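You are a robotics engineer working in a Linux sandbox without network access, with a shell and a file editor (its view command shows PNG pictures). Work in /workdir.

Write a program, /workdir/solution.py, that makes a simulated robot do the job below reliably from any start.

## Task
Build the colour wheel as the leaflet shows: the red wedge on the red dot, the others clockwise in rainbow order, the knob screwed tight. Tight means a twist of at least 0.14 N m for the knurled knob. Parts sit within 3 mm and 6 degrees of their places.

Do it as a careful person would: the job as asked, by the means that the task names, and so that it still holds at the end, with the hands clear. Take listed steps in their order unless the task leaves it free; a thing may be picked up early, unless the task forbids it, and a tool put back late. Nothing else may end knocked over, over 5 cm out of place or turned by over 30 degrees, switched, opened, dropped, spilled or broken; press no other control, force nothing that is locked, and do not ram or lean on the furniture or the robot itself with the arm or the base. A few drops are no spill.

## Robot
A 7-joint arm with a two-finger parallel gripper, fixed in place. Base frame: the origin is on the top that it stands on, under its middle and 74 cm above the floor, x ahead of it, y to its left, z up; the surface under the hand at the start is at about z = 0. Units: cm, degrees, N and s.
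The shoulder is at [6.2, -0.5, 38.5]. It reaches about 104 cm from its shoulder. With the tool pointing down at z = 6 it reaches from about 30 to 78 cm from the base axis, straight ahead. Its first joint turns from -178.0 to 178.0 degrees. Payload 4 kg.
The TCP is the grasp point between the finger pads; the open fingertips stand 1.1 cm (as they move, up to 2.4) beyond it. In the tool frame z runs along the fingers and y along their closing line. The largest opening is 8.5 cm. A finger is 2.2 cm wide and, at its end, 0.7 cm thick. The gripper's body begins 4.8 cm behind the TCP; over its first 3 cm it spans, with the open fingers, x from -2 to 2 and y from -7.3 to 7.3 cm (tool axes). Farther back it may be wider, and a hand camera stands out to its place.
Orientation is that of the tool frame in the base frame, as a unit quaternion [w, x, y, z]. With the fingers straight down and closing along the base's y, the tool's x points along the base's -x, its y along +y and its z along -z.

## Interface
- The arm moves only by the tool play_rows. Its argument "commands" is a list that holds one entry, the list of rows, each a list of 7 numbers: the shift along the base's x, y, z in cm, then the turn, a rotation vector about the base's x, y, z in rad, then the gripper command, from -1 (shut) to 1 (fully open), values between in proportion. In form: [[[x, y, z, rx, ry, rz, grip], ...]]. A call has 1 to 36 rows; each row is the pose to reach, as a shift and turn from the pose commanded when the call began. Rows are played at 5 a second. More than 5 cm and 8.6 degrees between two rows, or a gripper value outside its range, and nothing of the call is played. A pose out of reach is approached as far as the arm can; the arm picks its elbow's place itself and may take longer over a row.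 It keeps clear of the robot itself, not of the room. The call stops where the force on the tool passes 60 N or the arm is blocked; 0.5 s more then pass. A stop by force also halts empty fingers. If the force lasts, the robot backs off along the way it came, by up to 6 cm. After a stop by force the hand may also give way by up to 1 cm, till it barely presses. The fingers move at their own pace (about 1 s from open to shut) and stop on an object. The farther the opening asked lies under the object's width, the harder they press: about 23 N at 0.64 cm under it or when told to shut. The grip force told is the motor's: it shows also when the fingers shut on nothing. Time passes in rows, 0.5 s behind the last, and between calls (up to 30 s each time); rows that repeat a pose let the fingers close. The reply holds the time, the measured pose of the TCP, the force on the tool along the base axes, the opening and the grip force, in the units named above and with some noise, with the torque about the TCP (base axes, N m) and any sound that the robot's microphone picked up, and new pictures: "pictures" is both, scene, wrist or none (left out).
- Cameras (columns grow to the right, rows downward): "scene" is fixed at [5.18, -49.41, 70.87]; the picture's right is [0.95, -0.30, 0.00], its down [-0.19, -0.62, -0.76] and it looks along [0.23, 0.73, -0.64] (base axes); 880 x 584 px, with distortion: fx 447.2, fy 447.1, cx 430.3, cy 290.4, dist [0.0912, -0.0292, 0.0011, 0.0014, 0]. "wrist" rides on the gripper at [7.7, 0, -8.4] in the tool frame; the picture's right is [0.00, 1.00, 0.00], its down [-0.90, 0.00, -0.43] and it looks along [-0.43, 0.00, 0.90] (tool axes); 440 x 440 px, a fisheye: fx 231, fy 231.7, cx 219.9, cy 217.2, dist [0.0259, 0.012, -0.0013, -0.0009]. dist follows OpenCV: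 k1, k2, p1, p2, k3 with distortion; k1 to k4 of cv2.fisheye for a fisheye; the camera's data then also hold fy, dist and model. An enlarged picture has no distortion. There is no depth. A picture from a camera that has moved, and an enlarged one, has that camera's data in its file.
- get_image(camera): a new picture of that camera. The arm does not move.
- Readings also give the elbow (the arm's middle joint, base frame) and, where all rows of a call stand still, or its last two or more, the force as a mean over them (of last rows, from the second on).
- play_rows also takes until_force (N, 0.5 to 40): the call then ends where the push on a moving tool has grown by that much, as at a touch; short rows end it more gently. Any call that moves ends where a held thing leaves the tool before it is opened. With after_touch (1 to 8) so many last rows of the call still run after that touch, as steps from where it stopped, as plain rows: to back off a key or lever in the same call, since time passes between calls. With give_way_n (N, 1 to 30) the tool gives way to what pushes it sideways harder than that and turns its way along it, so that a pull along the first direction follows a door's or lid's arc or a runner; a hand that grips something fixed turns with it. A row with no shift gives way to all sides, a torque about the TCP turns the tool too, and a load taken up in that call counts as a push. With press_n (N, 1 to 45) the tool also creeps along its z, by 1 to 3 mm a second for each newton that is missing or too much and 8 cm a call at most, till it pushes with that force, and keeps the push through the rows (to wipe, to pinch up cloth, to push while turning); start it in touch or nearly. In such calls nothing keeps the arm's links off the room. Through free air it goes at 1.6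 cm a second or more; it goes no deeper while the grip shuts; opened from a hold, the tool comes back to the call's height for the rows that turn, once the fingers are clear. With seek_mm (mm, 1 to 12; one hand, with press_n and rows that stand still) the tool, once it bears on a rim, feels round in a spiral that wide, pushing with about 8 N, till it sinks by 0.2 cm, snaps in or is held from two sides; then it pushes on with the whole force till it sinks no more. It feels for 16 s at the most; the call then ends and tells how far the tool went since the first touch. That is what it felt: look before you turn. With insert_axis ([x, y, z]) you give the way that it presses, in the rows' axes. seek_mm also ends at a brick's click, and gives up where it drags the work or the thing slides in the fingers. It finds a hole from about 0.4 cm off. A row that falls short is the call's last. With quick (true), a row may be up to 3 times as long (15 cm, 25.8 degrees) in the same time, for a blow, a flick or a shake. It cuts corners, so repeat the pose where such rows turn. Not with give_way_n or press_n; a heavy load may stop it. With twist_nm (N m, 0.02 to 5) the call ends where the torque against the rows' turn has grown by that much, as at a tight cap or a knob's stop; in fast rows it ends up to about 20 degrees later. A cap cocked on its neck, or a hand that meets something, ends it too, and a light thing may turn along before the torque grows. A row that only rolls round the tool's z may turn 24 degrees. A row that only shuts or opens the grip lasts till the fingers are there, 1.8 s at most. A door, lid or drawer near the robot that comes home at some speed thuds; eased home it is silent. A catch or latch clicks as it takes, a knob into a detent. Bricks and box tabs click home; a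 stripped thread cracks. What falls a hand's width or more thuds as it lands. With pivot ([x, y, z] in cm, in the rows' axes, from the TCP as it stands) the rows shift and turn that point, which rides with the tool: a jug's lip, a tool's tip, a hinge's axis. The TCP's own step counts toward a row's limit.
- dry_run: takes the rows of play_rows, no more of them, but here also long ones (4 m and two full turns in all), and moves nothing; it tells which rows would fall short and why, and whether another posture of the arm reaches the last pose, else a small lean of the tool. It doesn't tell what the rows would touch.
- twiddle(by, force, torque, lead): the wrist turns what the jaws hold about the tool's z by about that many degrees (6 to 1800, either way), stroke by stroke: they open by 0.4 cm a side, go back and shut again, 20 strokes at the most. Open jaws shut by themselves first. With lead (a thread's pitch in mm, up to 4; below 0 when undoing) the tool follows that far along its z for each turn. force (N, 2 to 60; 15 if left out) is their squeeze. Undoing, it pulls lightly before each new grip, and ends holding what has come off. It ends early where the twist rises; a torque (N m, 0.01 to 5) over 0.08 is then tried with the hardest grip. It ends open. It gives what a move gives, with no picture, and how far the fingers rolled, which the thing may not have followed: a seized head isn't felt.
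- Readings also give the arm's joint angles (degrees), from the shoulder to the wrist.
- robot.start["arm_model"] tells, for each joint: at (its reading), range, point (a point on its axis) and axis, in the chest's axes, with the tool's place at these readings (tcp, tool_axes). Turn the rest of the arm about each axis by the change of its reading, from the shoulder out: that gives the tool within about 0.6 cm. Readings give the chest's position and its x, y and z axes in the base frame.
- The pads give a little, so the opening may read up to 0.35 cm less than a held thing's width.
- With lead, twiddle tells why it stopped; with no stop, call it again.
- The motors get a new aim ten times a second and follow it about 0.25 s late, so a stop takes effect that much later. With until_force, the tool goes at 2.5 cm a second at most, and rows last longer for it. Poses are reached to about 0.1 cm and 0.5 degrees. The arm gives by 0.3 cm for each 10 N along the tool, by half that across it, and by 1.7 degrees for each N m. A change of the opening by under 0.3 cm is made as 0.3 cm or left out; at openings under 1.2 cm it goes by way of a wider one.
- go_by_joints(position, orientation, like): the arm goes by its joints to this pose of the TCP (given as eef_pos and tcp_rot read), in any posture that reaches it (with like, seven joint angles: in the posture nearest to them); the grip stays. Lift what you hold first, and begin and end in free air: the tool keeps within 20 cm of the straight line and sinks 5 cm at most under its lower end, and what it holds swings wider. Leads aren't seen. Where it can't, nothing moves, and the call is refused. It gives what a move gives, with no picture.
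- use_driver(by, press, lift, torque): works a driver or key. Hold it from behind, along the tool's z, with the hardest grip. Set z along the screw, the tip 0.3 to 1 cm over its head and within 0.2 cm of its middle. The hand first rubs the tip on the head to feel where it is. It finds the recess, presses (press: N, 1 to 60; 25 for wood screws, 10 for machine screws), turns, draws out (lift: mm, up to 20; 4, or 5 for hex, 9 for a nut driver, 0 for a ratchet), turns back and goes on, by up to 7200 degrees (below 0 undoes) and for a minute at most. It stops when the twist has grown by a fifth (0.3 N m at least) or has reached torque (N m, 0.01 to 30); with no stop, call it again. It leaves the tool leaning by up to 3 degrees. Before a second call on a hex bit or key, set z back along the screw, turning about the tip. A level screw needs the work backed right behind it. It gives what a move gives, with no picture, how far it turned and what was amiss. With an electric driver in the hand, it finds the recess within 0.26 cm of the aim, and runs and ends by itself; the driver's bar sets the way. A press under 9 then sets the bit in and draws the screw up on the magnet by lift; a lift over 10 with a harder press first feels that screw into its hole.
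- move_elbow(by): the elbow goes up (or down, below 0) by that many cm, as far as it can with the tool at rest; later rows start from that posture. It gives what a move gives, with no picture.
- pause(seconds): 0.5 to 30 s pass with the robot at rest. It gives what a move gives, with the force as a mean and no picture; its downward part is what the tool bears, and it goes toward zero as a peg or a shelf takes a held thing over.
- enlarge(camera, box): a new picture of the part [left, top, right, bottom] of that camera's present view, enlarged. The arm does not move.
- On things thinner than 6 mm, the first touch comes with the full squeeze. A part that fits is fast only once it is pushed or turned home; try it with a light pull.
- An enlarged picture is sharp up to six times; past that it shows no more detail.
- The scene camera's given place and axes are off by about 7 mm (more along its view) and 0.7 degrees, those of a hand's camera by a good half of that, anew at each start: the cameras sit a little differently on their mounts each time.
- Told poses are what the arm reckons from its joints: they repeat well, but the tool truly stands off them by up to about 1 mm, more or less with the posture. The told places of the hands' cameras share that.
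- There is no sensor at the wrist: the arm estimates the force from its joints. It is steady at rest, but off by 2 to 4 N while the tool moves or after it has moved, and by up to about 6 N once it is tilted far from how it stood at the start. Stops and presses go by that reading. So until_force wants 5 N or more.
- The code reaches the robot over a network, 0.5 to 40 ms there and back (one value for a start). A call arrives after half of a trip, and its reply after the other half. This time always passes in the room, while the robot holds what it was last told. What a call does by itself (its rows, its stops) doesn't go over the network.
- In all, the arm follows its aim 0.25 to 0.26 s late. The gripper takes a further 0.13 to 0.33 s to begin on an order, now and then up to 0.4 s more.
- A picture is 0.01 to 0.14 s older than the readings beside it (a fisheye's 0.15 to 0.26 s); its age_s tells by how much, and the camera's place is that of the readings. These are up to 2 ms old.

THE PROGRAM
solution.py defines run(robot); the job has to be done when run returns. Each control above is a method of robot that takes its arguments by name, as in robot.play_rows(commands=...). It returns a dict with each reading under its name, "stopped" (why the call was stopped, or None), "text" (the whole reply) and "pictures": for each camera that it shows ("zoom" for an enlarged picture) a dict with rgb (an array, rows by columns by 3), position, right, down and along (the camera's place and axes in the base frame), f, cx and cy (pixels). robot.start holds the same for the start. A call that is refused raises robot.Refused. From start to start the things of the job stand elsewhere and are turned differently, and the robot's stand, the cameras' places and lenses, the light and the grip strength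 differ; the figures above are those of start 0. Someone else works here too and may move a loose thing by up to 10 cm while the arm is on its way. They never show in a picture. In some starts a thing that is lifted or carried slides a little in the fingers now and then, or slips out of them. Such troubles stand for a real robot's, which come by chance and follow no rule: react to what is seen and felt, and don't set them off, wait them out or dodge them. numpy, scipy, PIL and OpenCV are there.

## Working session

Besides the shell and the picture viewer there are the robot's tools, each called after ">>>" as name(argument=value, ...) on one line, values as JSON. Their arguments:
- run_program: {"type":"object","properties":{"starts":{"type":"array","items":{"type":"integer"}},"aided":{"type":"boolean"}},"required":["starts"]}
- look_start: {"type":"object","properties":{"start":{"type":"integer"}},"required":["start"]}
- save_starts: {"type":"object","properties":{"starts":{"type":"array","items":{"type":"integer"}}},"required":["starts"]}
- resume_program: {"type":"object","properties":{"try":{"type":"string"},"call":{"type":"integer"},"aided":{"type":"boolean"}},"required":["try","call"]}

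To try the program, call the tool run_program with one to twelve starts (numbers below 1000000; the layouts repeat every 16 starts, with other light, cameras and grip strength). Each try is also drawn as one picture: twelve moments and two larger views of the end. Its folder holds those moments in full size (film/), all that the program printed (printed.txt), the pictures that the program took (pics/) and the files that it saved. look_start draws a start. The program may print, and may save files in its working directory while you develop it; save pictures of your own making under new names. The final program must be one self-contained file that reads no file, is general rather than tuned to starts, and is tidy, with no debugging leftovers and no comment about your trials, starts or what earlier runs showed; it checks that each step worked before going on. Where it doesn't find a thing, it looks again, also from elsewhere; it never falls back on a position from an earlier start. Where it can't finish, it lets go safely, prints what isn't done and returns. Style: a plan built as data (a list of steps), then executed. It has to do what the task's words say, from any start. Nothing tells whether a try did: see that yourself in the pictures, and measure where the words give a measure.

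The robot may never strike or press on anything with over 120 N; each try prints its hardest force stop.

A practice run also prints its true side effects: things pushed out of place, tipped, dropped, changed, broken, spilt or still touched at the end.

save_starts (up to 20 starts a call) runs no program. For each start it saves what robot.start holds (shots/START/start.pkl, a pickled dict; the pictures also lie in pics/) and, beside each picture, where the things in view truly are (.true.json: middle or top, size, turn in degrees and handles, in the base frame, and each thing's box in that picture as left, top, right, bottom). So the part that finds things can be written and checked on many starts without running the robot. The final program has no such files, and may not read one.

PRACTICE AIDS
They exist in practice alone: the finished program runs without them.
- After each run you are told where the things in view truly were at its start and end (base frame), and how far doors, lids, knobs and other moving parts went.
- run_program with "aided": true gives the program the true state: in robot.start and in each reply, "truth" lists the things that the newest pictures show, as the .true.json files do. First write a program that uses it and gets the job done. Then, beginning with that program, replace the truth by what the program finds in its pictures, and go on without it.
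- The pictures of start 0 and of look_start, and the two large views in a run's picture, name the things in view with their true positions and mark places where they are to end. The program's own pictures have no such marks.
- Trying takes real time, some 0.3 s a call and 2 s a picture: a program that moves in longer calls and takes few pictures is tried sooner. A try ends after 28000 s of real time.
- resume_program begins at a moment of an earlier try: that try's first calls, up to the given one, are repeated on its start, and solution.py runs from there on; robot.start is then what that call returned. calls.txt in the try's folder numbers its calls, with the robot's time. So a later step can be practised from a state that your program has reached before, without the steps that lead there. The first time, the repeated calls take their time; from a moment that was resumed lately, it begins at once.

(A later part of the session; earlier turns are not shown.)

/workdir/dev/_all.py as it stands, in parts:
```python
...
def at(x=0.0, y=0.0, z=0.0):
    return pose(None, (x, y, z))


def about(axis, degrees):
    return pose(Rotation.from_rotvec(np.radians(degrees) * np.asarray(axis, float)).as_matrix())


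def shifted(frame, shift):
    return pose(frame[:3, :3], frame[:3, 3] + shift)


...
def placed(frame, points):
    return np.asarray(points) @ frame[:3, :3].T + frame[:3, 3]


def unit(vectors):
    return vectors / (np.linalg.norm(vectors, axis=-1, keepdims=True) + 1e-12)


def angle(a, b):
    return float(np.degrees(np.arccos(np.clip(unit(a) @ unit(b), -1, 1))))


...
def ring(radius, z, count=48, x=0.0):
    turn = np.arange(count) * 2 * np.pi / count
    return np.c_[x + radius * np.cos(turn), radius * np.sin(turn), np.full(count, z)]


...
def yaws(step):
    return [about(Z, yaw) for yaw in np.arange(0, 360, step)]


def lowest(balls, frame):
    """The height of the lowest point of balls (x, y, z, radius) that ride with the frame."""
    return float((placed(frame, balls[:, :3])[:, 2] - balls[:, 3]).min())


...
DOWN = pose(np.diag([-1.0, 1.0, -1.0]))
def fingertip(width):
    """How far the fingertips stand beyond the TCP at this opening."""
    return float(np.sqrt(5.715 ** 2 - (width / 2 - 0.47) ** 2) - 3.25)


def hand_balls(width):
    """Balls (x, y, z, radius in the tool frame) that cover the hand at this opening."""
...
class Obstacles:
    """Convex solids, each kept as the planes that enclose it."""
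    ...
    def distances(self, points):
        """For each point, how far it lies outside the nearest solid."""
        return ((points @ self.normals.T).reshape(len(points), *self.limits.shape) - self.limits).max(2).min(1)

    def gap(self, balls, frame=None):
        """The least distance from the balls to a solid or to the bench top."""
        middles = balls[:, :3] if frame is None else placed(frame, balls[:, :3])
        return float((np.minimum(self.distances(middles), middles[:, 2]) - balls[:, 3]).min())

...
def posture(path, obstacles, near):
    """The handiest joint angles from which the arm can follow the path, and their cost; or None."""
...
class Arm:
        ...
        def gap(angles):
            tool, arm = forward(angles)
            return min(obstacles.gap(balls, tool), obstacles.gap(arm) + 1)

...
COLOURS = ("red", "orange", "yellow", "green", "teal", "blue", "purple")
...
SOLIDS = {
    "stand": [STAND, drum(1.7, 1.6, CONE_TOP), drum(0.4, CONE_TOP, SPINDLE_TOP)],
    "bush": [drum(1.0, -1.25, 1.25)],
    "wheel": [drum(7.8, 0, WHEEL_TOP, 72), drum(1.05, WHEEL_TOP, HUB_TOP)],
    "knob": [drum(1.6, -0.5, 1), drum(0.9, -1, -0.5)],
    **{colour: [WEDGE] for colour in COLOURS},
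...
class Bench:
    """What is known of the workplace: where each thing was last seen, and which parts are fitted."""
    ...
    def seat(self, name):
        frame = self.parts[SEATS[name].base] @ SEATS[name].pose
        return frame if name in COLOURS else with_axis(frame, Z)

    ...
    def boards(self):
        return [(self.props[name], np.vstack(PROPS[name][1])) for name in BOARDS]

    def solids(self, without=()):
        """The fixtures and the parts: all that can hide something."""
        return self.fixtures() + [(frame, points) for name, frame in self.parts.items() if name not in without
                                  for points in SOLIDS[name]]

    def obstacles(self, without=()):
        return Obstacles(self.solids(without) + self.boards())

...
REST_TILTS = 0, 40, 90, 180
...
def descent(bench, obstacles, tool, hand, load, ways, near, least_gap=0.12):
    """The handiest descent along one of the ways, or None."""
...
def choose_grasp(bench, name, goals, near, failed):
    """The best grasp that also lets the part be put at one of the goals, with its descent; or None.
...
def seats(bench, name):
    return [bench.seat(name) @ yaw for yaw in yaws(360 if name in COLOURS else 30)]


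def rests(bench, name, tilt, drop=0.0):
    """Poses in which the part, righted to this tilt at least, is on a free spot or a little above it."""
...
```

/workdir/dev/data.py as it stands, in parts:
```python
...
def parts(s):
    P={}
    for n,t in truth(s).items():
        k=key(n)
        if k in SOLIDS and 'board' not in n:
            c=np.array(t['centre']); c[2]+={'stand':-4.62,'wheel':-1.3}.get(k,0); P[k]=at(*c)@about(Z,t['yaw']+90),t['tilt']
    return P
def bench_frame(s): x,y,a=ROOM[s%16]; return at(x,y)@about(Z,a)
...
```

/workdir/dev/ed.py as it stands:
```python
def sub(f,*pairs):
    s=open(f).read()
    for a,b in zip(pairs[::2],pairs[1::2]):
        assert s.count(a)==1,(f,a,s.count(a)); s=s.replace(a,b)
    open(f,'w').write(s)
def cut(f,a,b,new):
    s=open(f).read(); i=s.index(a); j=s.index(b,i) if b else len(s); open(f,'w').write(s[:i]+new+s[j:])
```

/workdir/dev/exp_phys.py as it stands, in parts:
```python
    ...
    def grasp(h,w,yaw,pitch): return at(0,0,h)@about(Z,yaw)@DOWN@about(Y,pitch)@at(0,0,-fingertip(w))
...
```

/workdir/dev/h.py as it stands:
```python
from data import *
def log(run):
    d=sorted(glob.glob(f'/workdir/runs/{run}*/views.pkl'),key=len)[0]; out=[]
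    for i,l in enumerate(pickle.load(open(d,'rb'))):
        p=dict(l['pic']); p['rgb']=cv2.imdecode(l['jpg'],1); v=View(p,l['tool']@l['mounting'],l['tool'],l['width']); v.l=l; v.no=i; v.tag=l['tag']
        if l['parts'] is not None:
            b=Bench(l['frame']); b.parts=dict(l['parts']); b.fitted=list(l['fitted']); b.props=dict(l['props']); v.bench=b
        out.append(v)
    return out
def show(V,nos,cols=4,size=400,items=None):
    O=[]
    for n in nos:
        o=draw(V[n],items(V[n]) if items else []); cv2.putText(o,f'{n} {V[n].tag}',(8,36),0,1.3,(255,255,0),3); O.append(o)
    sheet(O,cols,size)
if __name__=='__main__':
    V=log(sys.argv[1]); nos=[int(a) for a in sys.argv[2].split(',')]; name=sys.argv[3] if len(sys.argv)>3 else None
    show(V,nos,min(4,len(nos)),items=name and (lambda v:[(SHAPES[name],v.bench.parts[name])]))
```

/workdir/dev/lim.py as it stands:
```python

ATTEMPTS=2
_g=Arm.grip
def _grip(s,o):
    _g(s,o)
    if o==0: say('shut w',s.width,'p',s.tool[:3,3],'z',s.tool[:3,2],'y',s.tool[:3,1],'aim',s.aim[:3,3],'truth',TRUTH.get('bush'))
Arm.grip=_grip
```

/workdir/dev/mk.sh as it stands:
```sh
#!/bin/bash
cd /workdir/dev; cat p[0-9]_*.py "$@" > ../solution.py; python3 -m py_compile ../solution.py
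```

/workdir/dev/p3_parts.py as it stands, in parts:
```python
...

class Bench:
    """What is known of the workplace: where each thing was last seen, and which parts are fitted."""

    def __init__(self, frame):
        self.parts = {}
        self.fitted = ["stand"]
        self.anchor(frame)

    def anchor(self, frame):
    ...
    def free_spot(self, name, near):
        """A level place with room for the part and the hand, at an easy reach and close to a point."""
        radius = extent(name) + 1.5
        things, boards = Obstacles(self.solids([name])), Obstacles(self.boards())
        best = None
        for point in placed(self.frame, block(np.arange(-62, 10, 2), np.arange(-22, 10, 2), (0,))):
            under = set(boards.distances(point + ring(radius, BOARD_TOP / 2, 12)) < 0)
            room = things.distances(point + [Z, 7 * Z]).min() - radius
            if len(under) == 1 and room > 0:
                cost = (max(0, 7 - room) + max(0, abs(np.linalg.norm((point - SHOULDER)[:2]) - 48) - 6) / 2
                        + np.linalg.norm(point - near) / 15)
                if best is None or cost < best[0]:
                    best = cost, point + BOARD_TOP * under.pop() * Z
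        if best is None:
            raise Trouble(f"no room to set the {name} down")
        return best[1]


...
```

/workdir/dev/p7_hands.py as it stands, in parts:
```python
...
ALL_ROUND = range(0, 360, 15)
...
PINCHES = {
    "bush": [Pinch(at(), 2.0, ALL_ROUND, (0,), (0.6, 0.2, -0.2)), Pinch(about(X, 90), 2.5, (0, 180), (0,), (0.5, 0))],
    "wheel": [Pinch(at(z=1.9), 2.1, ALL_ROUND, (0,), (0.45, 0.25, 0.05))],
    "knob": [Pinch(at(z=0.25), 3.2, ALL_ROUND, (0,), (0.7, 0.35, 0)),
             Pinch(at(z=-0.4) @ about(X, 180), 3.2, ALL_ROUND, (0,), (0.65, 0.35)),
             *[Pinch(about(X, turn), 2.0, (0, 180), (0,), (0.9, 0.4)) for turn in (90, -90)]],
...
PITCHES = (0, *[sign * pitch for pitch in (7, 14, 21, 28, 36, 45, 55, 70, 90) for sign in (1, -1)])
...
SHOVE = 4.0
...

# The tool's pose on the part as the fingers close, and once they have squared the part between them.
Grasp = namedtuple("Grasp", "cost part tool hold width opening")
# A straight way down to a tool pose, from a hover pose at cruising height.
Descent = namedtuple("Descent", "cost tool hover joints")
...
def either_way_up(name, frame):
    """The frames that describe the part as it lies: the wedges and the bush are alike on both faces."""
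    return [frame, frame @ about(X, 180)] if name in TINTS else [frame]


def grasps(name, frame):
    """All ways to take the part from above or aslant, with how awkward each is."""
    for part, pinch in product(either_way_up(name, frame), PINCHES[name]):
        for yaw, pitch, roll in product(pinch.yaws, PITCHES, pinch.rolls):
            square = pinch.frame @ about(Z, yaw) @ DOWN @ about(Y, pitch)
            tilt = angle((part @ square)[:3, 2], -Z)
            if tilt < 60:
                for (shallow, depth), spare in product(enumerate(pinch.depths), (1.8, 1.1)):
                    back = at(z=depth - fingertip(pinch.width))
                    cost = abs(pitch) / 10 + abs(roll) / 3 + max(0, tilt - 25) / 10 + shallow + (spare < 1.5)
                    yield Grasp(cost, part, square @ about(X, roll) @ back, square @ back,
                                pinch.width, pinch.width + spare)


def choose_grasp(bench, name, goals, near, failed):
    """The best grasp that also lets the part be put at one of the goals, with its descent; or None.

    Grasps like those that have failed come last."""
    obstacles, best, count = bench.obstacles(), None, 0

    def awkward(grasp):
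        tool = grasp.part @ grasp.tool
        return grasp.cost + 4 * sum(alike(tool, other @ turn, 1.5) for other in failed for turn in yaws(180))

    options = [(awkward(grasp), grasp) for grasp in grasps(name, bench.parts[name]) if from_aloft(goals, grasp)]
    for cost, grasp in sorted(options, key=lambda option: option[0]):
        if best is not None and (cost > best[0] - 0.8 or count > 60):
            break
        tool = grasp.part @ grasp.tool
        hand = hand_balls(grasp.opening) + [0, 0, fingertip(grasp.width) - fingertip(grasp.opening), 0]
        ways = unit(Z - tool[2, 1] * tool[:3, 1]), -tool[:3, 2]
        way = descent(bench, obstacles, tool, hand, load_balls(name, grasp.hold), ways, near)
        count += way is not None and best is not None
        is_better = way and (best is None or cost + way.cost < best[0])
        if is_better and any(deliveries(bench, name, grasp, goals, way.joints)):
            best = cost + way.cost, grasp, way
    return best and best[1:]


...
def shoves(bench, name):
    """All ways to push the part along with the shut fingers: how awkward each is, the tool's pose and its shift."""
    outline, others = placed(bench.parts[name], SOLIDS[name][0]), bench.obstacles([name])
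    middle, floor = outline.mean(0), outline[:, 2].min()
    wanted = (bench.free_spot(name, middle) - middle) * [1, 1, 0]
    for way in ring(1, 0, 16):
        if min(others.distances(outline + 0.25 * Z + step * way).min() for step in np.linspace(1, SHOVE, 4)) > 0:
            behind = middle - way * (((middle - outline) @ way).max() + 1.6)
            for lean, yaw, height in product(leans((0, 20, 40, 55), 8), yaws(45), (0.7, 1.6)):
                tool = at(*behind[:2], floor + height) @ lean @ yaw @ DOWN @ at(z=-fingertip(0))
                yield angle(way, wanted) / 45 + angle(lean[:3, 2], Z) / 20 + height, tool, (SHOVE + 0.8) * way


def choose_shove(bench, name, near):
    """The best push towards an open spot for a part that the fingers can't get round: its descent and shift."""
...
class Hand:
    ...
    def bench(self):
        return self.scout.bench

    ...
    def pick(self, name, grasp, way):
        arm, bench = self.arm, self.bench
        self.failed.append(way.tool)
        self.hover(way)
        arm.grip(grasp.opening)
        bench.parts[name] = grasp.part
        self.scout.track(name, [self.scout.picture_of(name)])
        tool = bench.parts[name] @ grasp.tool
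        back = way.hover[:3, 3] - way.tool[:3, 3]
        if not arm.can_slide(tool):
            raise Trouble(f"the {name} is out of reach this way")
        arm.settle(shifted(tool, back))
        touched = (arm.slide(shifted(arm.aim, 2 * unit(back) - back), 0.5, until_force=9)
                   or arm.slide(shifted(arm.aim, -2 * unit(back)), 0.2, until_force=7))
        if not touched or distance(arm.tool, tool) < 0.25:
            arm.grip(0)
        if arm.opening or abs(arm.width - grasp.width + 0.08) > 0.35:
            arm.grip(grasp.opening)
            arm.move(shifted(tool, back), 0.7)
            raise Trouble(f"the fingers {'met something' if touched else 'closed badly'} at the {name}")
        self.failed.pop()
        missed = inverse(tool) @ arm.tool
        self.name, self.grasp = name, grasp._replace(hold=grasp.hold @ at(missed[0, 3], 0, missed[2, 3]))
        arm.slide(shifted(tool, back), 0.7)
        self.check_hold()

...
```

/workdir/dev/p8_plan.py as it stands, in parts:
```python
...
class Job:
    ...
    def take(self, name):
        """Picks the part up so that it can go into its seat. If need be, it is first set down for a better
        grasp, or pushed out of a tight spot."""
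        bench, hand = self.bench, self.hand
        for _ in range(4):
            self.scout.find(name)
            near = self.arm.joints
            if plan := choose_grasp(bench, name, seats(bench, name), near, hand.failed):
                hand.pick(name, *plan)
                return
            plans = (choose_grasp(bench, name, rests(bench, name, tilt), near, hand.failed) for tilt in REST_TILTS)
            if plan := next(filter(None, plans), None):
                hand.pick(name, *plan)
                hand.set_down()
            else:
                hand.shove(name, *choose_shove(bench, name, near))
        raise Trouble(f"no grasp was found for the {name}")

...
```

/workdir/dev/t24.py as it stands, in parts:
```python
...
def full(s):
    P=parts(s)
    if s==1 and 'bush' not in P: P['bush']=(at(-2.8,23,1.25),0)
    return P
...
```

```bash
cd /workdir; cat runs/031_start2001/trace.txt | cut -c1-330 | head -60
```

```text
   132  STEP put the bush on the spindle #2
   132  examine #2 stand [37.11 35.71  0.  ]
   133   ['stopped', 'text', '2.15 times; it has an f, cx and cy of its own', 'truth', 'pictures']
   138   =identify stand v[0, 1] m0.65 [37.18 35.79  0.04] t0.1 y0.0 err[-0.02  0.09  0.09] T0 dy0.0 
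   138   track #6 stand
   138    =search v[0, 1] m0.65 d[-0.    0.    0.05] r[-0.01  0.03 -0.01] 
   138   =track [37.18 35.79  0.09] t0.1 y-0.0 err[-0.01  0.09  0.14] T0 dy0.0 
   138  seen_in_seat #6 bush
   138   =search v[0, 1] m0.08 d[-0.04  0.04 -0.83] r[-0.29 -0.27 -0.01] 
   138  =seen_in_seat False  
   138  overlook #6 [-2.77 22.99  2.2 ]
   146  =identify wheel v[2, 3] m0.58 [11.29 35.87  1.21] t0.2 y139.7 err[ 0.09 -0.03  0.01] T0 dy-0.3 (4s)
   146  =identify wheel v[2, 3] m0.09 [ 0.15 45.86  0.78] t6.8 y1.1 err[-11.15   9.84  -0.43] T0 dy-138.9 
   146  =identify bush v[2, 3] m0.64 [-2.33 25.69  0.82] t85.6 y32.1 err[-0.03 -0.11 -0.18] T90 dy0.0 
   146  =identify knob v[2, 3] m0.65 [15.2  22.73  1.74] t11.3 y1.2 err[ 0.   -0.37 -0.46] T0 dy0.0 
   146  =identify knob v[2, 3] m0.00 [-17.73  33.46   3.61] t78.6 y-13.3 err[-32.93  10.36   1.41] T0 dy0.0 
   146  =identify knob v[2, 3] m0.00 [12.14 28.87  0.5 ] t91.7 y7.2 err[-3.06  5.77 -1.7 ] T0 dy0.0 
   146  examine #11 bush [-2.33 25.69  0.82]
   167   =identify bush v[4, 5] m0.63 [-2.28 25.75  1.15] t90.0 y29.0 err[ 0.02 -0.05  0.15] T90 dy0.0 
   167  =choose_grasp bush goals12 z4.4 none 
   167  =choose_grasp bush goals24 z1.2 none 
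   167  =choose_grasp bush goals24 z1.6 c12.4+7.2 w2.0 o3.1 pitch90 roll0 tilt29 q[ 51.  43. -30. 118.  -2.  44.  44.] 
   167  pick #15 bush
   176   track #18 bush
   176    =search v[6] m0.68 d[0.12 0.03 0.07] r[-0.06 -0.02  0.09] 
   176   =track [-2.17 25.78  1.07] t90.0 y29.1 err[ 0.13 -0.02  0.07] T90 dy0.0 
   189   shut w 0.0 p [-0.87 26.48  3.85] z [-0.44 -0.24 -0.87] y [ 0.76  0.42 -0.5 ] aim [-1.03 26.45  3.37] truth {'name': 'brass bush', 'centre': [-2.3, 25.7, 1.0], 'size': [2.0, 1.9, 2.5], 'yaw': -151.0, 'tilt': 90, 'foot_top_z': [-0.1, 2.1]}
   196   !! the fingers closed badly at the bush
   196  recover #27 
   196  STEP put the bush on the spindle #27
   196  examine #27 stand [37.18 35.79  0.09]
   204   =identify stand v[7, 8] m0.63 [37.19 35.72  0.1 ] t0.1 y0.0 err[-0.01  0.01  0.15] T0 dy0.0 
   204   track #33 stand
   204    =search v[7, 8] m0.63 d[0.   0.   0.02] r[0.03 0.   0.01] 
   204   =track [37.19 35.72  0.12] t0.1 y0.0 err[-0.01  0.01  0.17] T0 dy0.0 
   204  seen_in_seat #33 bush
   204   =search v[7, 8] m0.06 d[-0.01  0.03 -0.73] r[-0.19 -0.06  0.02] 
   204  =seen_in_seat False err[39.69 10.11  3.42] T90 dy0.0 
   204  overlook #33 [-2.17 25.78  2.2 ]
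   210  =identify wheel v[9, 10] m0.58 [11.2  35.91  1.27] t0.4 y140.0 err[0.01 0.01 0.07] T0 dy-0.0 
   210  =identify wheel v[9, 10] m0.11 [18.08 38.76  0.1 ] t2.0 y43.3 err[ 6.88  2.81 -1.1 ] T0 dy-96.7 
   210  =identify wheel v[9, 10] m0.08 [ 3.03 43.88  0.62] t4.3 y21.1 err[-8.2   7.89 -0.59] T0 dy-118.9 
   210  =identify bush v[9, 10] m0.67 [-2.66 25.62  0.91] t88.8 y28.5 err[-0.16  0.02 -0.09] T90 dy0.0 
   210  =identify knob v[9, 10] m0.70 [15.09 22.98  1.93] t6.5 y1.1 err[-0.11 -0.12 -0.27] T0 dy0.0 
   210  =identify knob v[9, 10] m0.00 [-17.87  33.92   3.08] t74.8 y-12.3 err[-33.07  10.82   0.88] T0 dy0.0 
   210  =identify knob v[9, 10] m0.00 [-5.55 47.86  0.83] t74.1 y14.4 err[-20.75  24.76  -1.37] T0 dy0.0 
   210  examine #37 bush [-2.66 25.62  1.02]
   232   =identify bush v[11, 12] m0.67 [-2.5  25.62  1.17] t89.9 y29.2 err[0.   0.02 0.17] T90 dy0.0 
   232  =choose_grasp bush goals12 z4.4 none 
   232  =choose_grasp bush goals24 z1.2 none 
   232  =choose_grasp bush goals24 z1.6 none 
   232  =choose_grasp bush goals24 z1.0 none 
   232  =choose_grasp bush goals24 z1.0 none 
   232  shove #42 bush [-2.52 29.46  3.47] t140.0 y-82.5 [ 1.84 -4.43  0.  ]
   240   shut w 0.0 p [-0.83 31.19 13.38] z [-0. -0. -1.] y [ 0.2   0.98 -0.  ] aim [-0.83 31.23 13.39] truth {'name': 'brass bush', 'centre': [-2.5, 25.6, 1.0], 'size': [2.0, 1.9, 2.5], 'yaw': -151.0, 'tilt': 90, 'foot_top_z': [-0.3, 2.2]}
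   264  examine #49 bush [-1.03 22.09  1.01]
   279   =identify bush v[13, 14] m0.67 [-2.2  23.03  1.14] t90.0 y28.5 err[-0.    0.03  0.24] T90 dy0.0 
   279  =choose_grasp bush goals12 z4.4 none 
   279  =choose_grasp bush goals24 z1.2 none 
   279  =choose_grasp bush goals24 z1.6 none 
```

```bash
cd /workdir/dev; cat t31.py; echo ------; cat t32.py; echo ------; cat t24.py; echo -----; cat data.py; ls
```

```text
# planning for fallen parts, offline
from t24 import *
def state(s,rng,kind):
    name,att,where=kind
    b=Bench(bench_frame(s)); P=full(s); b.parts={n:f for n,(f,t) in P.items() if not t}; b.parts['stand']=at(*P['stand'][0][:2,3])
    b.parts['wheel']=at(0,0,1.2-b.parts['wheel'][2,3])@b.parts['wheel']
    order=['bush','wheel',*COLOURS,'knob']
    if name=='wedge': name=COLOURS[rng.integers(7)]
    for n in order[:order.index(name)]: b.parts[n]=b.seat(n)@about(Z,rng.uniform(0,360)*(n=='wheel')); b.fitted.append(n)
    home=P[name][0][:3,3] if name in P else b.parts['stand'][:3,3]
    pts=np.vstack(SOLIDS[name]); st=b.parts['stand'][:3,3]
    for _ in range(9999):
        A=about(Z,rng.uniform(0,360))@att@about(X,0.3)
        if where=='wheel': p=st+about(Z,rng.uniform(0,360))[:3,0]*rng.uniform(2.5,6.5)
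        else: p=home+rng.random()**2*(st-home)+rng.normal(size=3)*5
        f=shifted(A,[p[0],p[1],0]); f[2,3]=-placed(A,pts)[:,2].min()
        O=Obstacles(b.solids([name])+b.boards())
        for z in ((6.75,7.95) if where=='wheel' else (0,1.2)):
            g=shifted(f,z*Z)
            inner=placed(g,np.vstack([pts*0.98,pts*0.5,[[0,0,0]]]))
            if O.distances(inner).min()>0 and (z==0 or O.distances(np.r_[g[:2,3],z-0.2][None])[0]<0):
                b.parts[name]=g; return b,name
    return None,None
def trial(s,rng,kind):
    b,name=state(s,rng,kind); q=np.array([0,30,0,100,0,50,0.]); out=''
    if b is None: return '?'
    p=b.parts[name][:3,3].copy(); near=Obstacles(b.solids([name])).distances(placed(b.parts[name],SOLIDS[name][0])).min()
    for k in range(6):
        if choose_grasp(b,name,seats(b,name),q,[]): return str(k)+out
        for tilt in REST_TILTS:
            if plan:=choose_grasp(b,name,rests(b,name,tilt),q,[]): break
        if not plan:
            try: w,sh=choose_shove(b,name,q)
            except Trouble: break
            out+='s'; b.parts[name]=shifted(b.parts[name],sh*4/4.8); continue
        g,w=plan
        for tilt,drop in product(REST_TILTS,(0,.5,1.2)):
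            if d:=min(deliveries(b,name,g,rests(b,name,tilt,drop),q),key=lambda w:w.cost,default=None): break
        f=d.tool@inverse(g.hold)
        if angle(f[:3,2],Z)<41: f=with_axis(f,Z)
        f[2,3]-=placed(f,np.vstack(SOLIDS[name]))[:,2].min()-b.free_spot(name,f[:3,3])[2]
        b.parts[name]=f
    return f'[FAIL{k}{out} s{s} {p.round(0)} r{np.hypot(p[0]-6,p[1]):.0f} near{near:.1f} axle{np.linalg.norm((p-b.parts["stand"][:3,3])[:2]):.0f}]'
I=np.eye(4); L=about(X,90); U=about(X,180)
K={'bush up':('bush',I,0),'bush lying':('bush',L,0),'wheel':('wheel',I,0),'wedge flat':('wedge',I,0),'wedge arc':('wedge',WEDGE_SIDES[0],0),'wedge heel':('wedge',WEDGE_SIDES[1],0),'wedge side':('wedge',WEDGE_SIDES[2],0),
 'wedge on wheel':('wedge',I,'wheel'),'knob up':('knob',I,0),'knob lying':('knob',L,0),'knob down':('knob',U,0),'knob up w':('knob',I,'wheel'),'knob lying w':('knob',L,'wheel'),'knob down w':('knob',U,'wheel')}
if __name__=='__main__':
  rng=np.random.default_rng(int(sys.argv[1]))
  for k in list(K)[int(sys.argv[1])%2::2]:
    c=time.time(); print(k,*[trial(s,rng,K[k]) for s in range(16)],f'{time.time()-c:.0f}s',flush=True)
------
from t31 import *
rng=np.random.default_rng(int(sys.argv[1]))
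for k in sys.argv[3:]:
    c=time.time(); R=[trial(s%16,rng,K[k]) for s in range(int(sys.argv[2]))]
    print(k,{x:R.count(x) for x in '0123?'},*[r for r in R if len(r)>1],f'{time.time()-c:.0f}s',flush=True)
------
# offline planning over all layouts, with a kinematic stand-in for the arm
from data import *
import _all as A
class FA(Arm):
    def __init__(s,q): s.joints=np.array(q,float); s.tool=s.aim=forward(s.joints)[0]; s.opening=WIDEST; s.n=0; s.top=0; s.barred=[]
    def jump(s,t,j):
        s.top=max(s.top,*[forward(q)[0][2,3] for q in np.linspace(s.joints,j,8)]); s.joints=j; s.tool=s.aim=t; s.n+=1
from h import log
V=log('017_start1'); eyes=types.SimpleNamespace(mounting=V[18].l['mounting'])
def full(s):
    P=parts(s)
    if s==1 and 'bush' not in P: P['bush']=(at(-2.8,23,1.25),0)
    return P
def trial(s,rng=None):
    b=Bench(bench_frame(s)); P=full(s); b.parts={n:f for n,(f,t) in P.items()}; b.parts['stand']=at(*b.parts['stand'][:2,3])
    b.parts['wheel']=at(0,0,1.2-b.parts['wheel'][2,3])@b.parts['wheel']
    for n,(f,t) in P.items():
        if t: b.parts[n]=grounded(n,pose(f[:3,:3],[*f[:2,3],3.3 if t<50 else 2.2])@about(X,0)); b.parts[n][2,3]={'bush':2.45}.get(n,2.2)
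    a=FA(load(s)['joint angles']); out=[]
    def go(t,j,balls,what):
        c=time.time(); n=a.n; a.top=0; z=max(a.tool[2,3],t[2,3])
        try: a.travel(t,j,b.airspace(),balls)
        except Trouble as e: out.append(f'!!{what}:{e}'); a.jump(t,j)
        if time.time()-c>1.5 or a.n-n>3 or a.top>z+6: out.append(f'{what}:+{a.top-z:.0f}cm,{a.n-n}legs,{time.time()-c:.1f}s')
    def real(w,what):
        from dls import dls
        rng=np.random.default_rng(0); O=Obstacles(b.fixtures()); G=[]
        for ds in (-2,0,2):
            d=rng.normal(size=3)*[.3,.3,0]; q=backward(shifted(w.hover,d),w.joints[2]+ds,w.joints[5]<0)
            if q is not None: G.append(min(O.gap(forward(x)[1]) for x in dls(q,shifted(w.hover,d),shifted(w.tool,d),.02,20,3)))
        if G and min(G)<1: out.append(f'GAP {what} {min(G):.1f}')
    def look(p,n,reach,slope,what):
        E=[]
        for _ in range(n):
            c=time.time()
            try: t,j=viewpoint(a,eyes,b,p,reach,slope,E)
            except Trouble as e: out.append(f'!!{what}:{e}'); return
            if time.time()-c>2: out.append(f'vp {what} {time.time()-c:.1f}s')
            go(t,j,hand_balls(WIDEST),'look '+what); E.append((t@eyes.mounting)[:3,3])
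    look(b.parts['stand'][:3,3]+2*Z,3,26,-.33,'stand')
    for ar in (WEDGE_AREA,WHEEL_AREA): look(placed(b.frame,ar),2,34,-.14,'area')
    for n in ('bush','wheel',*COLOURS,'knob'):
        look(b.parts[n][:3,3],2,19+extent(n)/2,-.33,n)
        c=time.time(); plan=choose_grasp(b,n,seats(b,n),a.joints,[])
        if time.time()-c>12: out.append(f'grasp {n} {time.time()-c:.0f}s')
        if plan is None: out.append(f'stage {n}')
        else:
            g,w=plan
            if g.cost+w.cost>5: out.append(f'{n} c{g.cost:.1f}+{w.cost:.1f}')
            go(w.hover,w.joints,hand_balls(WIDEST),'to '+n); real(w,'pick '+n)
            d=min(deliveries(b,n,g,seats(b,n),a.joints),key=lambda w:w.cost)
            go(d.hover,d.joints,np.vstack([hand_balls(g.width),load_balls(n,g.hold)]),'carry '+n); real(d,'put '+n)
        b.parts[n]=b.seat(n); b.fitted.append(n)
    print(s,'legs',a.n,*out,sep=' | ',flush=True)
if __name__=='__main__':
    for s in map(int,sys.argv[1:]): trial(s)
-----
import sys,glob,json,pickle,importlib.util,types,time
import numpy as np,cv2
src=''.join(open(f).read() for f in sorted(glob.glob('/workdir/dev/p[0-9]_*.py')))
open('/workdir/dev/_all.py','w').write(src); sys.path.insert(0,'/workdir/dev')
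from _all import *
from room import ROOM,truth,load
np.set_printoptions(precision=2,suppress=True,linewidth=200)
RUN={s:(f'009_start{s}' if s in(1,2,5,13) else f'015_start{s}') for s in range(16)}
def views(run,tags=None,kind='zoom'):
    L=pickle.load(open(f'/workdir/runs/{run}/views.pkl','rb')); F=sorted(f for f in glob.glob(f'/workdir/runs/{run}/pics/*.png') if ('zoom' in f or 'wrist' in f) and '/000_' not in f); out=[]
    for l,f in zip(L,F):
        if l['kind']==kind and (tags is None or any(l['tag'].startswith(t) for t in tags.split(','))):
            p=json.load(open(f.replace('.png','.json'))); p['rgb']=cv2.imread(f)[:,:,::-1].copy()
            v=View(p,l['tool']@l['mounting'],l['tool'],l['width']); v.tag=l['tag']; v.mounting=l['mounting']; v.file=f; v.log=l; out.append(v)
    return out
def key(n): return n.split()[0] if 'wedge' in n else n.split()[-1]
def parts(s):
    P={}
    for n,t in truth(s).items():
        k=key(n)
        if k in SOLIDS and 'board' not in n:
            c=np.array(t['centre']); c[2]+={'stand':-4.62,'wheel':-1.3}.get(k,0); P[k]=at(*c)@about(Z,t['yaw']+90),t['tilt']
    return P
def bench_frame(s): x,y,a=ROOM[s%16]; return at(x,y)@about(Z,a)
def sheet(ims,cols,size=300,out='/workdir/pics/m.png'):
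    I=[cv2.resize(i,(size,size*i.shape[0]//i.shape[1]),interpolation=cv2.INTER_AREA) for i in ims]
    I=[np.dstack([i]*3) if i.ndim==2 else i for i in I]
    while len(I)%cols: I.append(I[0]*0)
    cv2.imwrite(out,np.vstack([np.hstack(I[i:i+cols]) for i in range(0,len(I),cols)])[:,:,::-1])
def draw(v,items,k=2):
    o=cv2.resize(v.rgb,None,fx=k,fy=k,interpolation=cv2.INTER_CUBIC)
    for shape,f in items:
        for q in shape.visible(f,v,Obstacles(hand_solids(v.tool,v.width)))[1]: cv2.circle(o,(int(k*(q[0]+.5)),int(k*(q[1]+.5))),1,(0,255,0),-1)
    return o
REM=(.25,.25,.35,.45,.45,.45)
_all.py
a.txt
b.txt
base0.py
cal.pkl
cam.py
data.py
dbg.py
dims.py
dls.py
e1.py
e2.py
e3.py
e4.py
e5.py
e_fix.py
e_fix10.py
e_fix2.py
e_fix3.py
e_fix4.py
e_fix5.py
e_fix6.py
e_fix7.py
e_fix8.py
e_fix9.py
ed.py
exp_collect.py
exp_phys.py
final_v29.py
fit.pkl
fit2.pkl
h.py
knobs.pkl
lim.py
meas.py
mk.sh
mkres.py
mont.py
old
p1_core.py
p2_view.py
p3_parts.py
p4_fit.py
p5_spot.py
p6_scout.py
p7_hands.py
p8_plan.py
res.py
room.py
sel.py
t1.py
t10.py
t11.py
t12.py
t13.py
t14.py
t15.py
t16.py
t17.py
t18.py
t19.py
t2.py
t20.py
t21.py
t22.py
t23.py
t24.py
t25.py
t26.py
t27.py
t28.py
t29.py
t3.py
t30.py
t31.py
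t32.py
t33.py
t34.py
t35.py
t36.py
t37.py
t38.py
t39.py
t4.py
t40.py
t5.py
t6.py
t7.py
t8.py
t9.py
tr.sh
x8.npy
```

```bash
cd /workdir/dev; cat p5_spot.py | sed -n 1,400p | grep -n -A32 "^LIES\|^def grounded\|^def between_fingers" | cut -c1-140 | head -150
```

```text
132:LIES = {
133-    "stand": (([np.eye(4)], (0, 0)),),
134-    "bush": ((leans((0, 22, 45, 68, 90), 20), (1, 3)),),
135-    "wheel": ((yaws(SECTOR / 17)[:17], (0, BOARD_TOP)),
136-              ([lean @ yaw for lean in leans((8, 18, 30, 42), 12) for yaw in yaws(SECTOR / 6)[:6]], (1, 6))),
137-    "knob": ((leans((0, 18, 36, 54, 72, 90, 180), 20), (1, 3)), (leans((108, 126, 144, 162), 20), (1, 3))),
138-    **{colour: WEDGE_LIES for colour in COLOURS},
139-}
140-ANY_WAY = (0.5, 0.5, 0.5, 15, 15, 15)
141-
142-
143-def steely(colours, view):
144-    """Whether each colour is as bright and grey as the knob."""
145-    return (hues(colours)[1] < 0.22) & (colours.mean(-1) > 0.62 * np.percentile(view.smooth.mean(2), 70))
146-
147-
148-def tint_share(name, points, views, others=()):
149-    """The share of these points that the views show in the thing's colour."""
150-    shares = []
151-    for view in views:
152-        hidden = Obstacles([*hand_solids(view.tool, view.width), *others]).hide(points, view.eye, 0.1)
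153-        pixels = view.pixels(points[~hidden])
154-        pixels = pixels[view.inside(pixels)]
155-        if len(pixels):
156-            colours = sample(view.smooth, pixels[None])[0]
157-            shares.extend(steely(colours, view) if name == "knob" else tinted(colours, name))
158-    return float(np.mean(shares)) if shares else 0.0
159-
160-
161-def to_red_dots(wheel, views):
162-    """The wheel's frame turned by whole pockets until its x points to the red dots."""
163-    dots = np.vstack([ring(0.3, WHEEL_TOP, 8, 2.03), ring(0.5, POCKET_FLOOR, 8, 5.2)])
164-    turned = [wheel @ about(Z, SECTOR * pocket) for pocket in range(len(COLOURS))]
--
215:def grounded(name, frame):
216-    """The pose put right onto the bench top or a board, if it all but rests there."""
217-    level = with_axis(frame, Z) if angle(frame[:3, 2], Z) < 4 else frame
218-    height = placed(level, np.vstack(SOLIDS[name]))[:, 2].min()
219-    drop = min((height, height - BOARD_TOP), key=abs)
220-    return shifted(level, -drop * Z) if abs(drop) < 0.25 else frame
221-
222-
223:def between_fingers(name, view, frame):
224-    """The fit of a held part, which may have slid along the pads or turned between them since it was at the frame."""
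225-    shape, tool = SHAPES[name], view.tool
226-    steady = refine(shape, frame, [view], (0.15, 0.1, 0.04, 1.5, 1.5, 1.5), axes=tool, reaches=(0.15, 0.08, 0, 0))
227-    pads = tool @ at(z=fingertip(view.width) - 0.5)
228-    slides = grid((-1.2, 1.2), (0, 0), (-1.2, 1.2), 0.4)
229-    shifts = grid((-0.2, 0.2), (0, 0), (-0.2, 0.2), 0.1) @ tool[:3, :3].T
230-    fits = [search(shape, [pads @ at(*slide) @ about(Y, turn) @ inverse(pads) @ frame for slide in slides], shifts,
231-                   0.12 + extent(name) / 40, [view], (0.3, 0.1, 0.3, 3, 8, 3), axes=tool, keep=2)
232-            for turn in range(-48, 49, 6)]
233-    return better(steady, max(fits, key=lambda fit: fit.match))
```

```bash
cd /workdir/dev; python - <<'E'
from t24 import *
for s in range(16):
    P=full(s); print(s,*[f"{n}{P[n][0][:3,3].round(0)}t{P[n][1]}" for n in ('bush','knob','wheel','stand') if n in P], 'min wedge r',round(min(np.hypot(*(P[c][0][:2,3]-[6,0])) for c in COLOURS if c in P)),'max',round(max(np.hypot(*(P[c][0][:2,3]-[6,0])) for c in COLOURS if c in P)))
E
(timeout 550 python t31.py 0 > a.txt &  timeout 550 python t31.py 1 > b.txt; wait); cat a.txt b.txt
```

```text
0 bush[72. 44.  1.]t0 knob[56. 29.  2.]t0 wheel[73. 24.  1.]t0 stand[49. 17. -0.]t0 min wedge r 24 max 44
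1 bush[-3. 23.  1.]t0 knob[15. 23.  2.]t0 wheel[11. 36.  1.]t0 stand[37. 36. -0.]t0 min wedge r 55 max 77
2 bush[17. -6.  1.]t0 knob[ 26. -12.   2.]t0 wheel[ 39. -16.   1.]t0 stand[ 33. -37.  -0.]t0 min wedge r 52 max 81
3 bush[15. -4.  1.]t0 knob[ 23. -19.   2.]t0 wheel[37. -9.  1.]t0 stand[ 28. -34.  -0.]t0 min wedge r 52 max 79
4 bush[75. 40.  1.]t0 knob[59. 34.  1.]t23 wheel[74. 21.  1.]t0 stand[46. 14. -0.]t0 min wedge r 24 max 42
5 bush[64. 42.  1.]t90 knob[62. 33.  2.]t0 wheel[73. 22.  1.]t0 stand[47. 17. -0.]t0 min wedge r 24 max 44
6 bush[66. 38.  2.]t0 knob[58. 29.  2.]t0 wheel[75. 29.  1.]t0 stand[50. 12. -0.]t0 min wedge r 24 max 42
7 bush[14. 70.  1.]t0 knob[20. 63.  2.]t0 wheel[36. 69.  1.]t0 stand[33. 46. -0.]t0 min wedge r 24 max 43
8 bush[ 79. -18.   1.]t0 knob[ 62. -20.   2.]t0 wheel[ 73. -35.   1.]t0 stand[ 44. -34.  -0.]t0 min wedge r 24 max 47
9 bush[ 77. -15.   1.]t0 knob[ 68. -21.   2.]t0 wheel[ 74. -38.   1.]t0 stand[ 43. -26.  -0.]t0 min wedge r 27 max 48
10 bush[ 64. -16.   1.]t0 knob[ 63. -21.   2.]t0 wheel[ 67. -36.   1.]t0 stand[ 39. -26.  -0.]t0 min wedge r 24 max 43
11 bush[18. 81.  1.]t0 knob[18. 64.  2.]t49 wheel[36. 63.  1.]t0 stand[21. 44. -0.]t0 min wedge r 24 max 43
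12 bush[64. 40.  1.]t0 knob[57. 29.  2.]t0 wheel[73. 19.  1.]t0 stand[54. 10. -0.]t0 min wedge r 24 max 43
13 bush[19. 80.  2.]t0 knob[17. 67.  2.]t90 wheel[36. 74.  1.]t0 stand[32. 50. -0.]t0 min wedge r 27 max 48
14 bush[18. 79.  1.]t0 knob[20. 64.  2.]t0 wheel[32. 73.  1.]t0 stand[34. 45. -0.]t0 min wedge r 24 max 43
15 bush[75. 42.  1.]t0 knob[61. 32.  2.]t0 wheel[74. 23.  1.]t0 stand[54. 10. -0.]t0 min wedge r 24 max 43
bush up 0 [FAIL0 s1 [-14.  22.   1.] r30 near5.4 axle53] 0 0 0 0 0 0 0 0 0 0 0 0 0 0 19s
wheel 0 0 0 0 0 0 0 0 0 0 0 0 0 0 0 0 22s
wedge arc 1 1 1 1 1 1 1 1 1 1 1 1 1 1 1 1 183s
wedge side 1 1 [FAIL2ss s2 [ 52. -75.   2.] r88 near0.2 axle43] 1 0 1 1 0 1 1 0 1 1 0 1 1 204s
knob up 0 0 0 0 0 0 0 0 0 0 0 0 0 0 0 0 11s
bush lying 1 1 0 0 0 0 0 0 0 0 0 0 0 0 0 1 39s
wedge flat 0 0 0 0 0 0 0 1 0 0 0 0 0 0 0 0 25s
wedge heel 1 1 1 1 [FAIL5ssssss s4 [37. 13.  2.] r34 near0.7 axle8] 1 1 1 1 1 1 1 1 1 1 1 246s
wedge on wheel 0 0 0 0 0 0 0 0 0 0 0 0 0 0 0 0 8s
knob lying 0 0 0 0 0 0 0 0 0 0 1 0 0 0 0 0 30s
knob up w 0 0 0 0 0 0 0 0 0 0 0 0 0 0 0 0 5s
```

```bash
cd /workdir/dev; cat > t41.py <<'E'
# parts dropped near their home beside the mount: share that can be planned for
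from t31 import *
def drop(s,name,att,rng,sig=3):
    b=Bench(bench_frame(s)); P=full(s); b.parts={n:f for n,(f,t) in P.items() if not t}; b.parts['stand']=at(*P['stand'][0][:2,3])
    b.parts['wheel']=at(0,0,1.2-b.parts['wheel'][2,3])@b.parts['wheel']
    order=['bush','wheel',*COLOURS,'knob']
    for n in order[:order.index(name)]: b.parts[n]=b.seat(n); b.fitted.append(n)
    pts=np.vstack(SOLIDS[name]); O=Obstacles(b.solids([name])+b.boards())
    while True:
        A=about(Z,rng.uniform(0,360))@att; p=P[name][0][:3,3]+rng.normal(size=3)*sig
        f=shifted(A,[p[0],p[1],-placed(A,pts)[:,2].min()])
        for z in (0,1.2):
            g=shifted(f,z*Z)
            if O.distances(placed(g,np.vstack([pts*.98,pts*.5]))).min()>0 and (z==0 or O.distances(np.r_[g[:2,3],z-0.2][None])[0]<0):
                b.parts[name]=g; return b
def one(b,name):
    q=np.array([0,30,0,100,0,50,0.])
    if choose_grasp(b,name,seats(b,name),q,[]): return 'D'
    for tilt in REST_TILTS:
        if choose_grasp(b,name,rests(b,name,tilt),q,[]): return 'R'
    return 'x'
if __name__=='__main__':
  for spec in sys.argv[2:]:
    s,name,a=spec.split(','); rng=np.random.default_rng(5); c=time.time(); R=[];F=[]
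    for i in range(int(sys.argv[1])):
        b=drop(int(s),name,{'I':I,'L':L,'U':U}[a],rng); R.append(one(b,name))
        if R[-1]=='x': F.append(str(b.parts[name][:2,3].round(0).astype(int)))
    print(spec,''.join(R),R.count('x'),*F,f'{time.time()-c:.0f}s',flush=True)
E
(timeout 550 python t41.py 30 1,bush,L 1,bush,I 1,knob,L > a.txt &  timeout 550 python t41.py 30 2,bush,L 3,bush,L 3,bush,I > b.txt; wait); cat a.txt b.txt
```

```text
1,bush,L xxDDxxxxxxxxxxRxxxDxxxxxxxRxxx 25 [-7 22] [-2 21] [-6 21] [-1 23] [ 0 18] [-3 19] [-4 20] [-7 24] [-1 17] [-3 23] [-4 26] [-6 22] [ 0 21] [-4 24] [-4 23] [-7 26] [-6 24] [-1 19] [-4 23] [-7 17] [-2 22] [-4 23] [-2 20] [-5 21] [-6 24] 71s
1,bush,I DDDDxDxxxxxDDxDxDDDDxxDxDxDxxx 15 [-6 21] [ 0 18] [-3 19] [-4 20] [-7 24] [-1 17] [-6 22] [ 0 21] [-6 24] [-1 19] [-7 17] [-4 23] [-2 20] [-5 21] [ 0 22] 141s
1,knob,L RDDDDDRRRDDDDDDDRDDRDRxDRRRDRD 1 [11 18] 92s
2,bush,L DxDDRDRDDDxRRDDDDRRDRDDDRRxxDx 5 [17 -8] [17 -6] [13 -6] [14 -6] [17 -4] 75s
3,bush,L RDDxRRxDRDxDRRRDxDRRDDDRDxRDDR 5 [17 -4] [17 -9] [14 -3] [13 -3] [13  1] 84s
3,bush,I DDDDDDDDDDDxDDDDDDDDDDDDDDDDDD 1 [17 -5] 199s
```

```bash
cd /workdir/dev; cat > t42.py <<'E'
# which hand directions are free at points beside the mount (closing line level)
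from t41 import *
s=int(sys.argv[1]); b=drop(s,'bush',L,np.random.default_rng(0)); O=b.obstacles(['bush']); q=np.array([0,30,0,100,0,50,0.])
for xy in eval(sys.argv[2]):
    print(xy)
    for tilt in (20,30,40,50,60,70,78):
        row=''
        for az in range(-30,200,10):
            ch='.'
            for fl in (0,180):
                tool=at(*xy,1.0)@about(Z,az)@about(Y,tilt)@about(Z,fl)@DOWN@at(z=0.45-fingertip(2))
                hand=hand_balls(3.4)+[0,0,fingertip(2)-fingertip(3.4),0]
                if O.gap(hand,tool)>0.12:
                    ch='h' if ch=='.' else ch
                    if posture([tool],O,q):
                        ch='p' if ch!='Y' else ch
                        if descent(b,O,tool,hand,hand[:0],(unit(Z-tool[2,1]*tool[:3,1]),-tool[:3,2]),q): ch='Y'
            row+=ch
        print(f'  {tilt:3d}',row)
E
python t42.py 1 "[(-2.3,25.7),(-3,23),(-2,20.5),(-6,23),(0,20)]"
```

```text
(-2.3, 25.7)
   20 .........pppp..........
   30 ........YYpppp.........
   40 .......................
   50 .......................
   60 .......................
   70 .......................
   78 .......................
(-3, 23)
   20 .......................
   30 ...........p...........
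   40 .......................
   50 .......................
   60 .......................
   70 .......................
   78 .......................
(-2, 20.5)
   20 .......................
   30 .......................
   40 .......................
   50 .......................
   60 .......................
   70 .......................
   78 .......................
(-6, 23)
   20 .......................
   30 .......................
   40 .......................
   50 .......................
   60 .......................
   70 .......................
   78 .......................
(0, 20)
   20 .......................
   30 .......................
   40 .......................
   50 .......................
   60 .......................
   70 .......................
   78 .......................
```

```bash
cd /workdir/dev; python - <<'E'
from ed import sub
sub('t42.py',"                if O.gap(hand,tool)>0.12:","                tool=shifted(tool,max(0,0.25-lowest(hand[hand[:,3]<1],tool))*Z)\n                if O.gap(hand,tool)>0.12:")
E
python t42.py 1 "[(-2.3,25.7),(-3,23),(-2,20.5),(-6,23),(0,20)]"
```

```text
(-2.3, 25.7)
   20 .........pppp..........
   30 ........YYpppp.........
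   40 .......YYY.............
   50 .......YYY.............
   60 .......................
   70 .......................
   78 .......................
(-3, 23)
   20 .......................
   30 ...........pp..........
   40 .........Yppp..........
   50 .........Y.............
   60 .......................
   70 .......................
   78 .......................
(-2, 20.5)
   20 .......................
   30 .......................
   40 .......................
   50 ...........YY..........
   60 ..........hp...........
   70 .......................
   78 .......................
(-6, 23)
   20 .......................
   30 .......................
   40 .........Yp............
   50 .......................
   60 .......................
   70 .......................
   78 .......................
(0, 20)
   20 .......................
   30 .......................
   40 .......................
   50 .......................
   60 .......................
   70 .......................
   78 .......................
```

```bash
cd /workdir/dev; mkdir -p old/v29b; cp p[0-9]_*.py old/v29b/; python - <<'E'
from ed import sub,cut
sub('p7_hands.py',
'''# The tool's pose on the part as the fingers close, and once they have squared the part between them.
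Grasp = namedtuple("Grasp", "cost part tool hold width opening")''',
'''# The tool's pose on the part as the fingers close, and once they have squared the part between them.
# The fingers should stop within the leeway of the width.
Grasp = namedtuple("Grasp", "cost part tool hold width opening leeway", defaults=[0.35])''',
'''def grasps(name, frame):
    """All ways to take the part from above or aslant, with how awkward each is."""
    for part, pinch in product(either_way_up(name, frame), PINCHES[name]):
        for yaw, pitch, roll in product(pinch.yaws, PITCHES, pinch.rolls):
            square = pinch.frame @ about(Z, yaw) @ DOWN @ about(Y, pitch)
            tilt = angle((part @ square)[:3, 2], -Z)
            if tilt < 60:
                for (shallow, depth), spare in product(enumerate(pinch.depths), (1.8, 1.1)):
''',
'''def safe_depths(pinch, pitch):
    """The pinch's depths; on a round side, only those at which the pads reach past the line where they touch it."""
    return [depth for depth in pinch.depths if pinch.yaws != ALL_ROUND or depth + np.cos(np.radians(pitch)) > 0.3]


def grasps(name, frame):
    """All ways to take the part from above or aslant, with how awkward each is."""
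    for part, pinch in product(either_way_up(name, frame), PINCHES[name]):
        for yaw, pitch, roll in product(pinch.yaws, PITCHES, pinch.rolls):
            square = pinch.frame @ about(Z, yaw) @ DOWN @ about(Y, pitch)
            tilt = angle((part @ square)[:3, 2], -Z)
            if tilt < 60:
                for (shallow, depth), spare in product(enumerate(safe_depths(pinch, pitch)), (1.8, 1.1)):
''',
'''def choose_grasp(bench, name, goals, near, failed):
    """The best grasp that also lets the part be put at one of the goals, with its descent; or None.
''',
'''def loose_grasps(name, frame):
    """Ways to fetch a small part from a tight spot, however it lies: the fingers close level round its outline."""
    outline = placed(frame, SOLIDS[name][0])
    for yaw, pitch in product(yaws(10), (0, 20, -20, 30, -30, 40, -40, 50, -50)):
        across = (outline - outline.mean(0)) @ yaw[:3, 1]
        if (width := np.ptp(across)) < 6:
            middle = outline.mean(0) + (across.max() - width / 2) * yaw[:3, 1]
            tool = at(*middle) @ yaw @ DOWN @ about(Y, pitch) @ at(z=0.6 - fingertip(width))
            lift = max(0, outline[:, 2].min() + 0.25 - lowest(hand_balls(width), tool))
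            hold = inverse(frame) @ shifted(tool, lift * Z)
            if lift < 1:
                yield Grasp(abs(pitch) / 10 + width, frame, hold, hold, width, width + 1.1, width - 1.6)


def choose_grasp(bench, name, goals, near, failed, kind=grasps):
    """The best grasp of this kind that also lets the part be put at one of the goals, with its descent; or None.
''',
'for grasp in grasps(name, bench.parts[name]) if','for grasp in kind(name, bench.parts[name]) if',
'abs(arm.width - grasp.width + 0.08) > 0.35:','abs(arm.width - grasp.width + 0.08) > grasp.leeway:',
'''    wanted = (bench.free_spot(name, middle) - middle) * [1, 1, 0]
    for way in ring(1, 0, 16):
        if min(others.distances(outline + 0.25 * Z + step * way).min() for step in np.linspace(1, SHOVE, 4)) > 0:
''',
'''    wanted, things = (bench.free_spot(name, middle) - middle) * [1, 1, 0], Obstacles(bench.solids([name]))
    for way in ring(1, 0, 16):
        is_open = min(others.distances(outline + 0.25 * Z + step * way).min() for step in np.linspace(1, SHOVE, 4)) > 0
        if is_open and room_at(middle + SHOVE * way, things) > min(room_at(middle, things), 7):
''')
sub('p3_parts.py',
'room = things.distances(point + [Z, 7 * Z]).min() - radius','room = room_at(point, things) - radius',
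'''class Bench:''','''def room_at(point, things):
    """How far the things are from the fingers at this point and from the hand above it."""
    return things.distances(point + [Z, 7 * Z]).min()


class Bench:''')
sub('p8_plan.py',
'''            plans = (choose_grasp(bench, name, rests(bench, name, tilt), near, hand.failed) for tilt in REST_TILTS)
''','''            plans = (choose_grasp(bench, name, rests(bench, name, tilt), near, hand.failed, kind)
                     for kind, tilt in product((grasps, loose_grasps), REST_TILTS))
''')
sub('t41.py',"    return 'x'\n","""    if choose_grasp(b,name,rests(b,name,180),q,[],loose_grasps): return 'l'
    try: choose_shove(b,name,q); return 's'
    except Trouble: return 'x'
""")
E
(timeout 550 python t41.py 30 1,bush,L 1,bush,I 1,knob,L > a.txt &  timeout 550 python t41.py 30 2,bush,L 3,bush,L 3,bush,I > b.txt; wait); cat a.txt b.txt
```

```text
1,bush,L xlDDlxxxxxxllxRxlxDsxxxxlxRxlx 17 [-7 22] [-1 23] [ 0 18] [-3 19] [-4 20] [-7 24] [-1 17] [-6 22] [ 0 21] [-4 23] [-6 24] [-1 19] [-4 23] [-7 17] [-4 23] [-2 20] [-6 24] 82s
1,bush,I DDDDlDxxxxxDDxDxDDDDxxDxDxDllx 12 [ 0 18] [-3 19] [-4 20] [-7 24] [-1 17] [-6 22] [ 0 21] [-6 24] [-1 19] [-7 17] [-4 23] [ 0 22] 153s
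1,knob,L RDDDDDRRRDDDDDDDRDDRDRxDRRRDRD 1 [11 18] 89s
2,bush,L DlDDRDRDDDlRRDDDDRRDRDDDRRllDx 1 [17 -4] 74s
3,bush,L RDDlRRlDRDlDRRRDlDRRDDDRDxRDDl 1 [13  1] 81s
3,bush,I DDDDDDDDDDDxDDDDDDDDDDDDDDDDDD 1 [17 -5] 199s
```

```bash
cd /workdir/dev; sed -i 's/ATTEMPTS=2/ATTEMPTS=4/' lim.py; ./mk.sh dbg.py res.py lim.py
```

```text
(no output)
```

>>> resume_program(try="029_start2001", call=49, aided=true)

```text
start 2001: the program ran to its end; ended at 435 s after 131 calls; force stops 0; side effects: none; picture: runs/032_start2001/film.png
truly, at the start (base frame, cm): spindle stand middle [37.2, 35.7, 4.6], turned -134.0 degrees; brass bush middle [-2.8, 23.0, 1.3], turned 22.0 degrees; pocket wheel middle [11.2, 35.9, 2.5], turned 50.0 degrees; red wedge middle [68.7, 36.4, 2.2], turned 8.0 degrees; orange wedge middle [51.9, 29.7, 2.2], turned -34.0 degrees; yellow wedge middle [57.0, 43.2, 2.2], turned -53.0 degrees; green wedge middle [57.9, 20.0, 2.2], turned 178.0 degrees; teal wedge middle [69.8, 43.3, 2.2], turned -4.0 degrees; blue wedge middle [68.7, 27.4, 2.2], turned -9.0 degrees; purple wedge middle [61.2, 31.9, 2.2], turned 3.0 degrees; knurled knob middle [15.2, 23.1, 2.2], turned 0.0 degrees; wheel board middle [11.2, 31.9, 0.6], turned 0.0 degrees; blue t-shirt middle [-13.6, 43.8, 3.5], its own corners (two of the hem, then the upper outer ends) [[-14.1, 35.8, 0.2], [-15.9, 43.4, 0.1], [-3.8, 45.5, 0.1], [-20.9, 37.8, 0.3]], the middle of its top edge [-8.3, 53.1, 0.2], 17% lying open; colour wheel leaflet middle [35.2, 58.5, 13.3], turned 0.0 degrees
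truly, at the end (base frame, cm): 
Could not put the bush on the spindle yet: the part slipped from the fingers
Could not put the bush on the spindle yet: the part slipped from the fingers
The colour wheel is built and its knob is tight.
```

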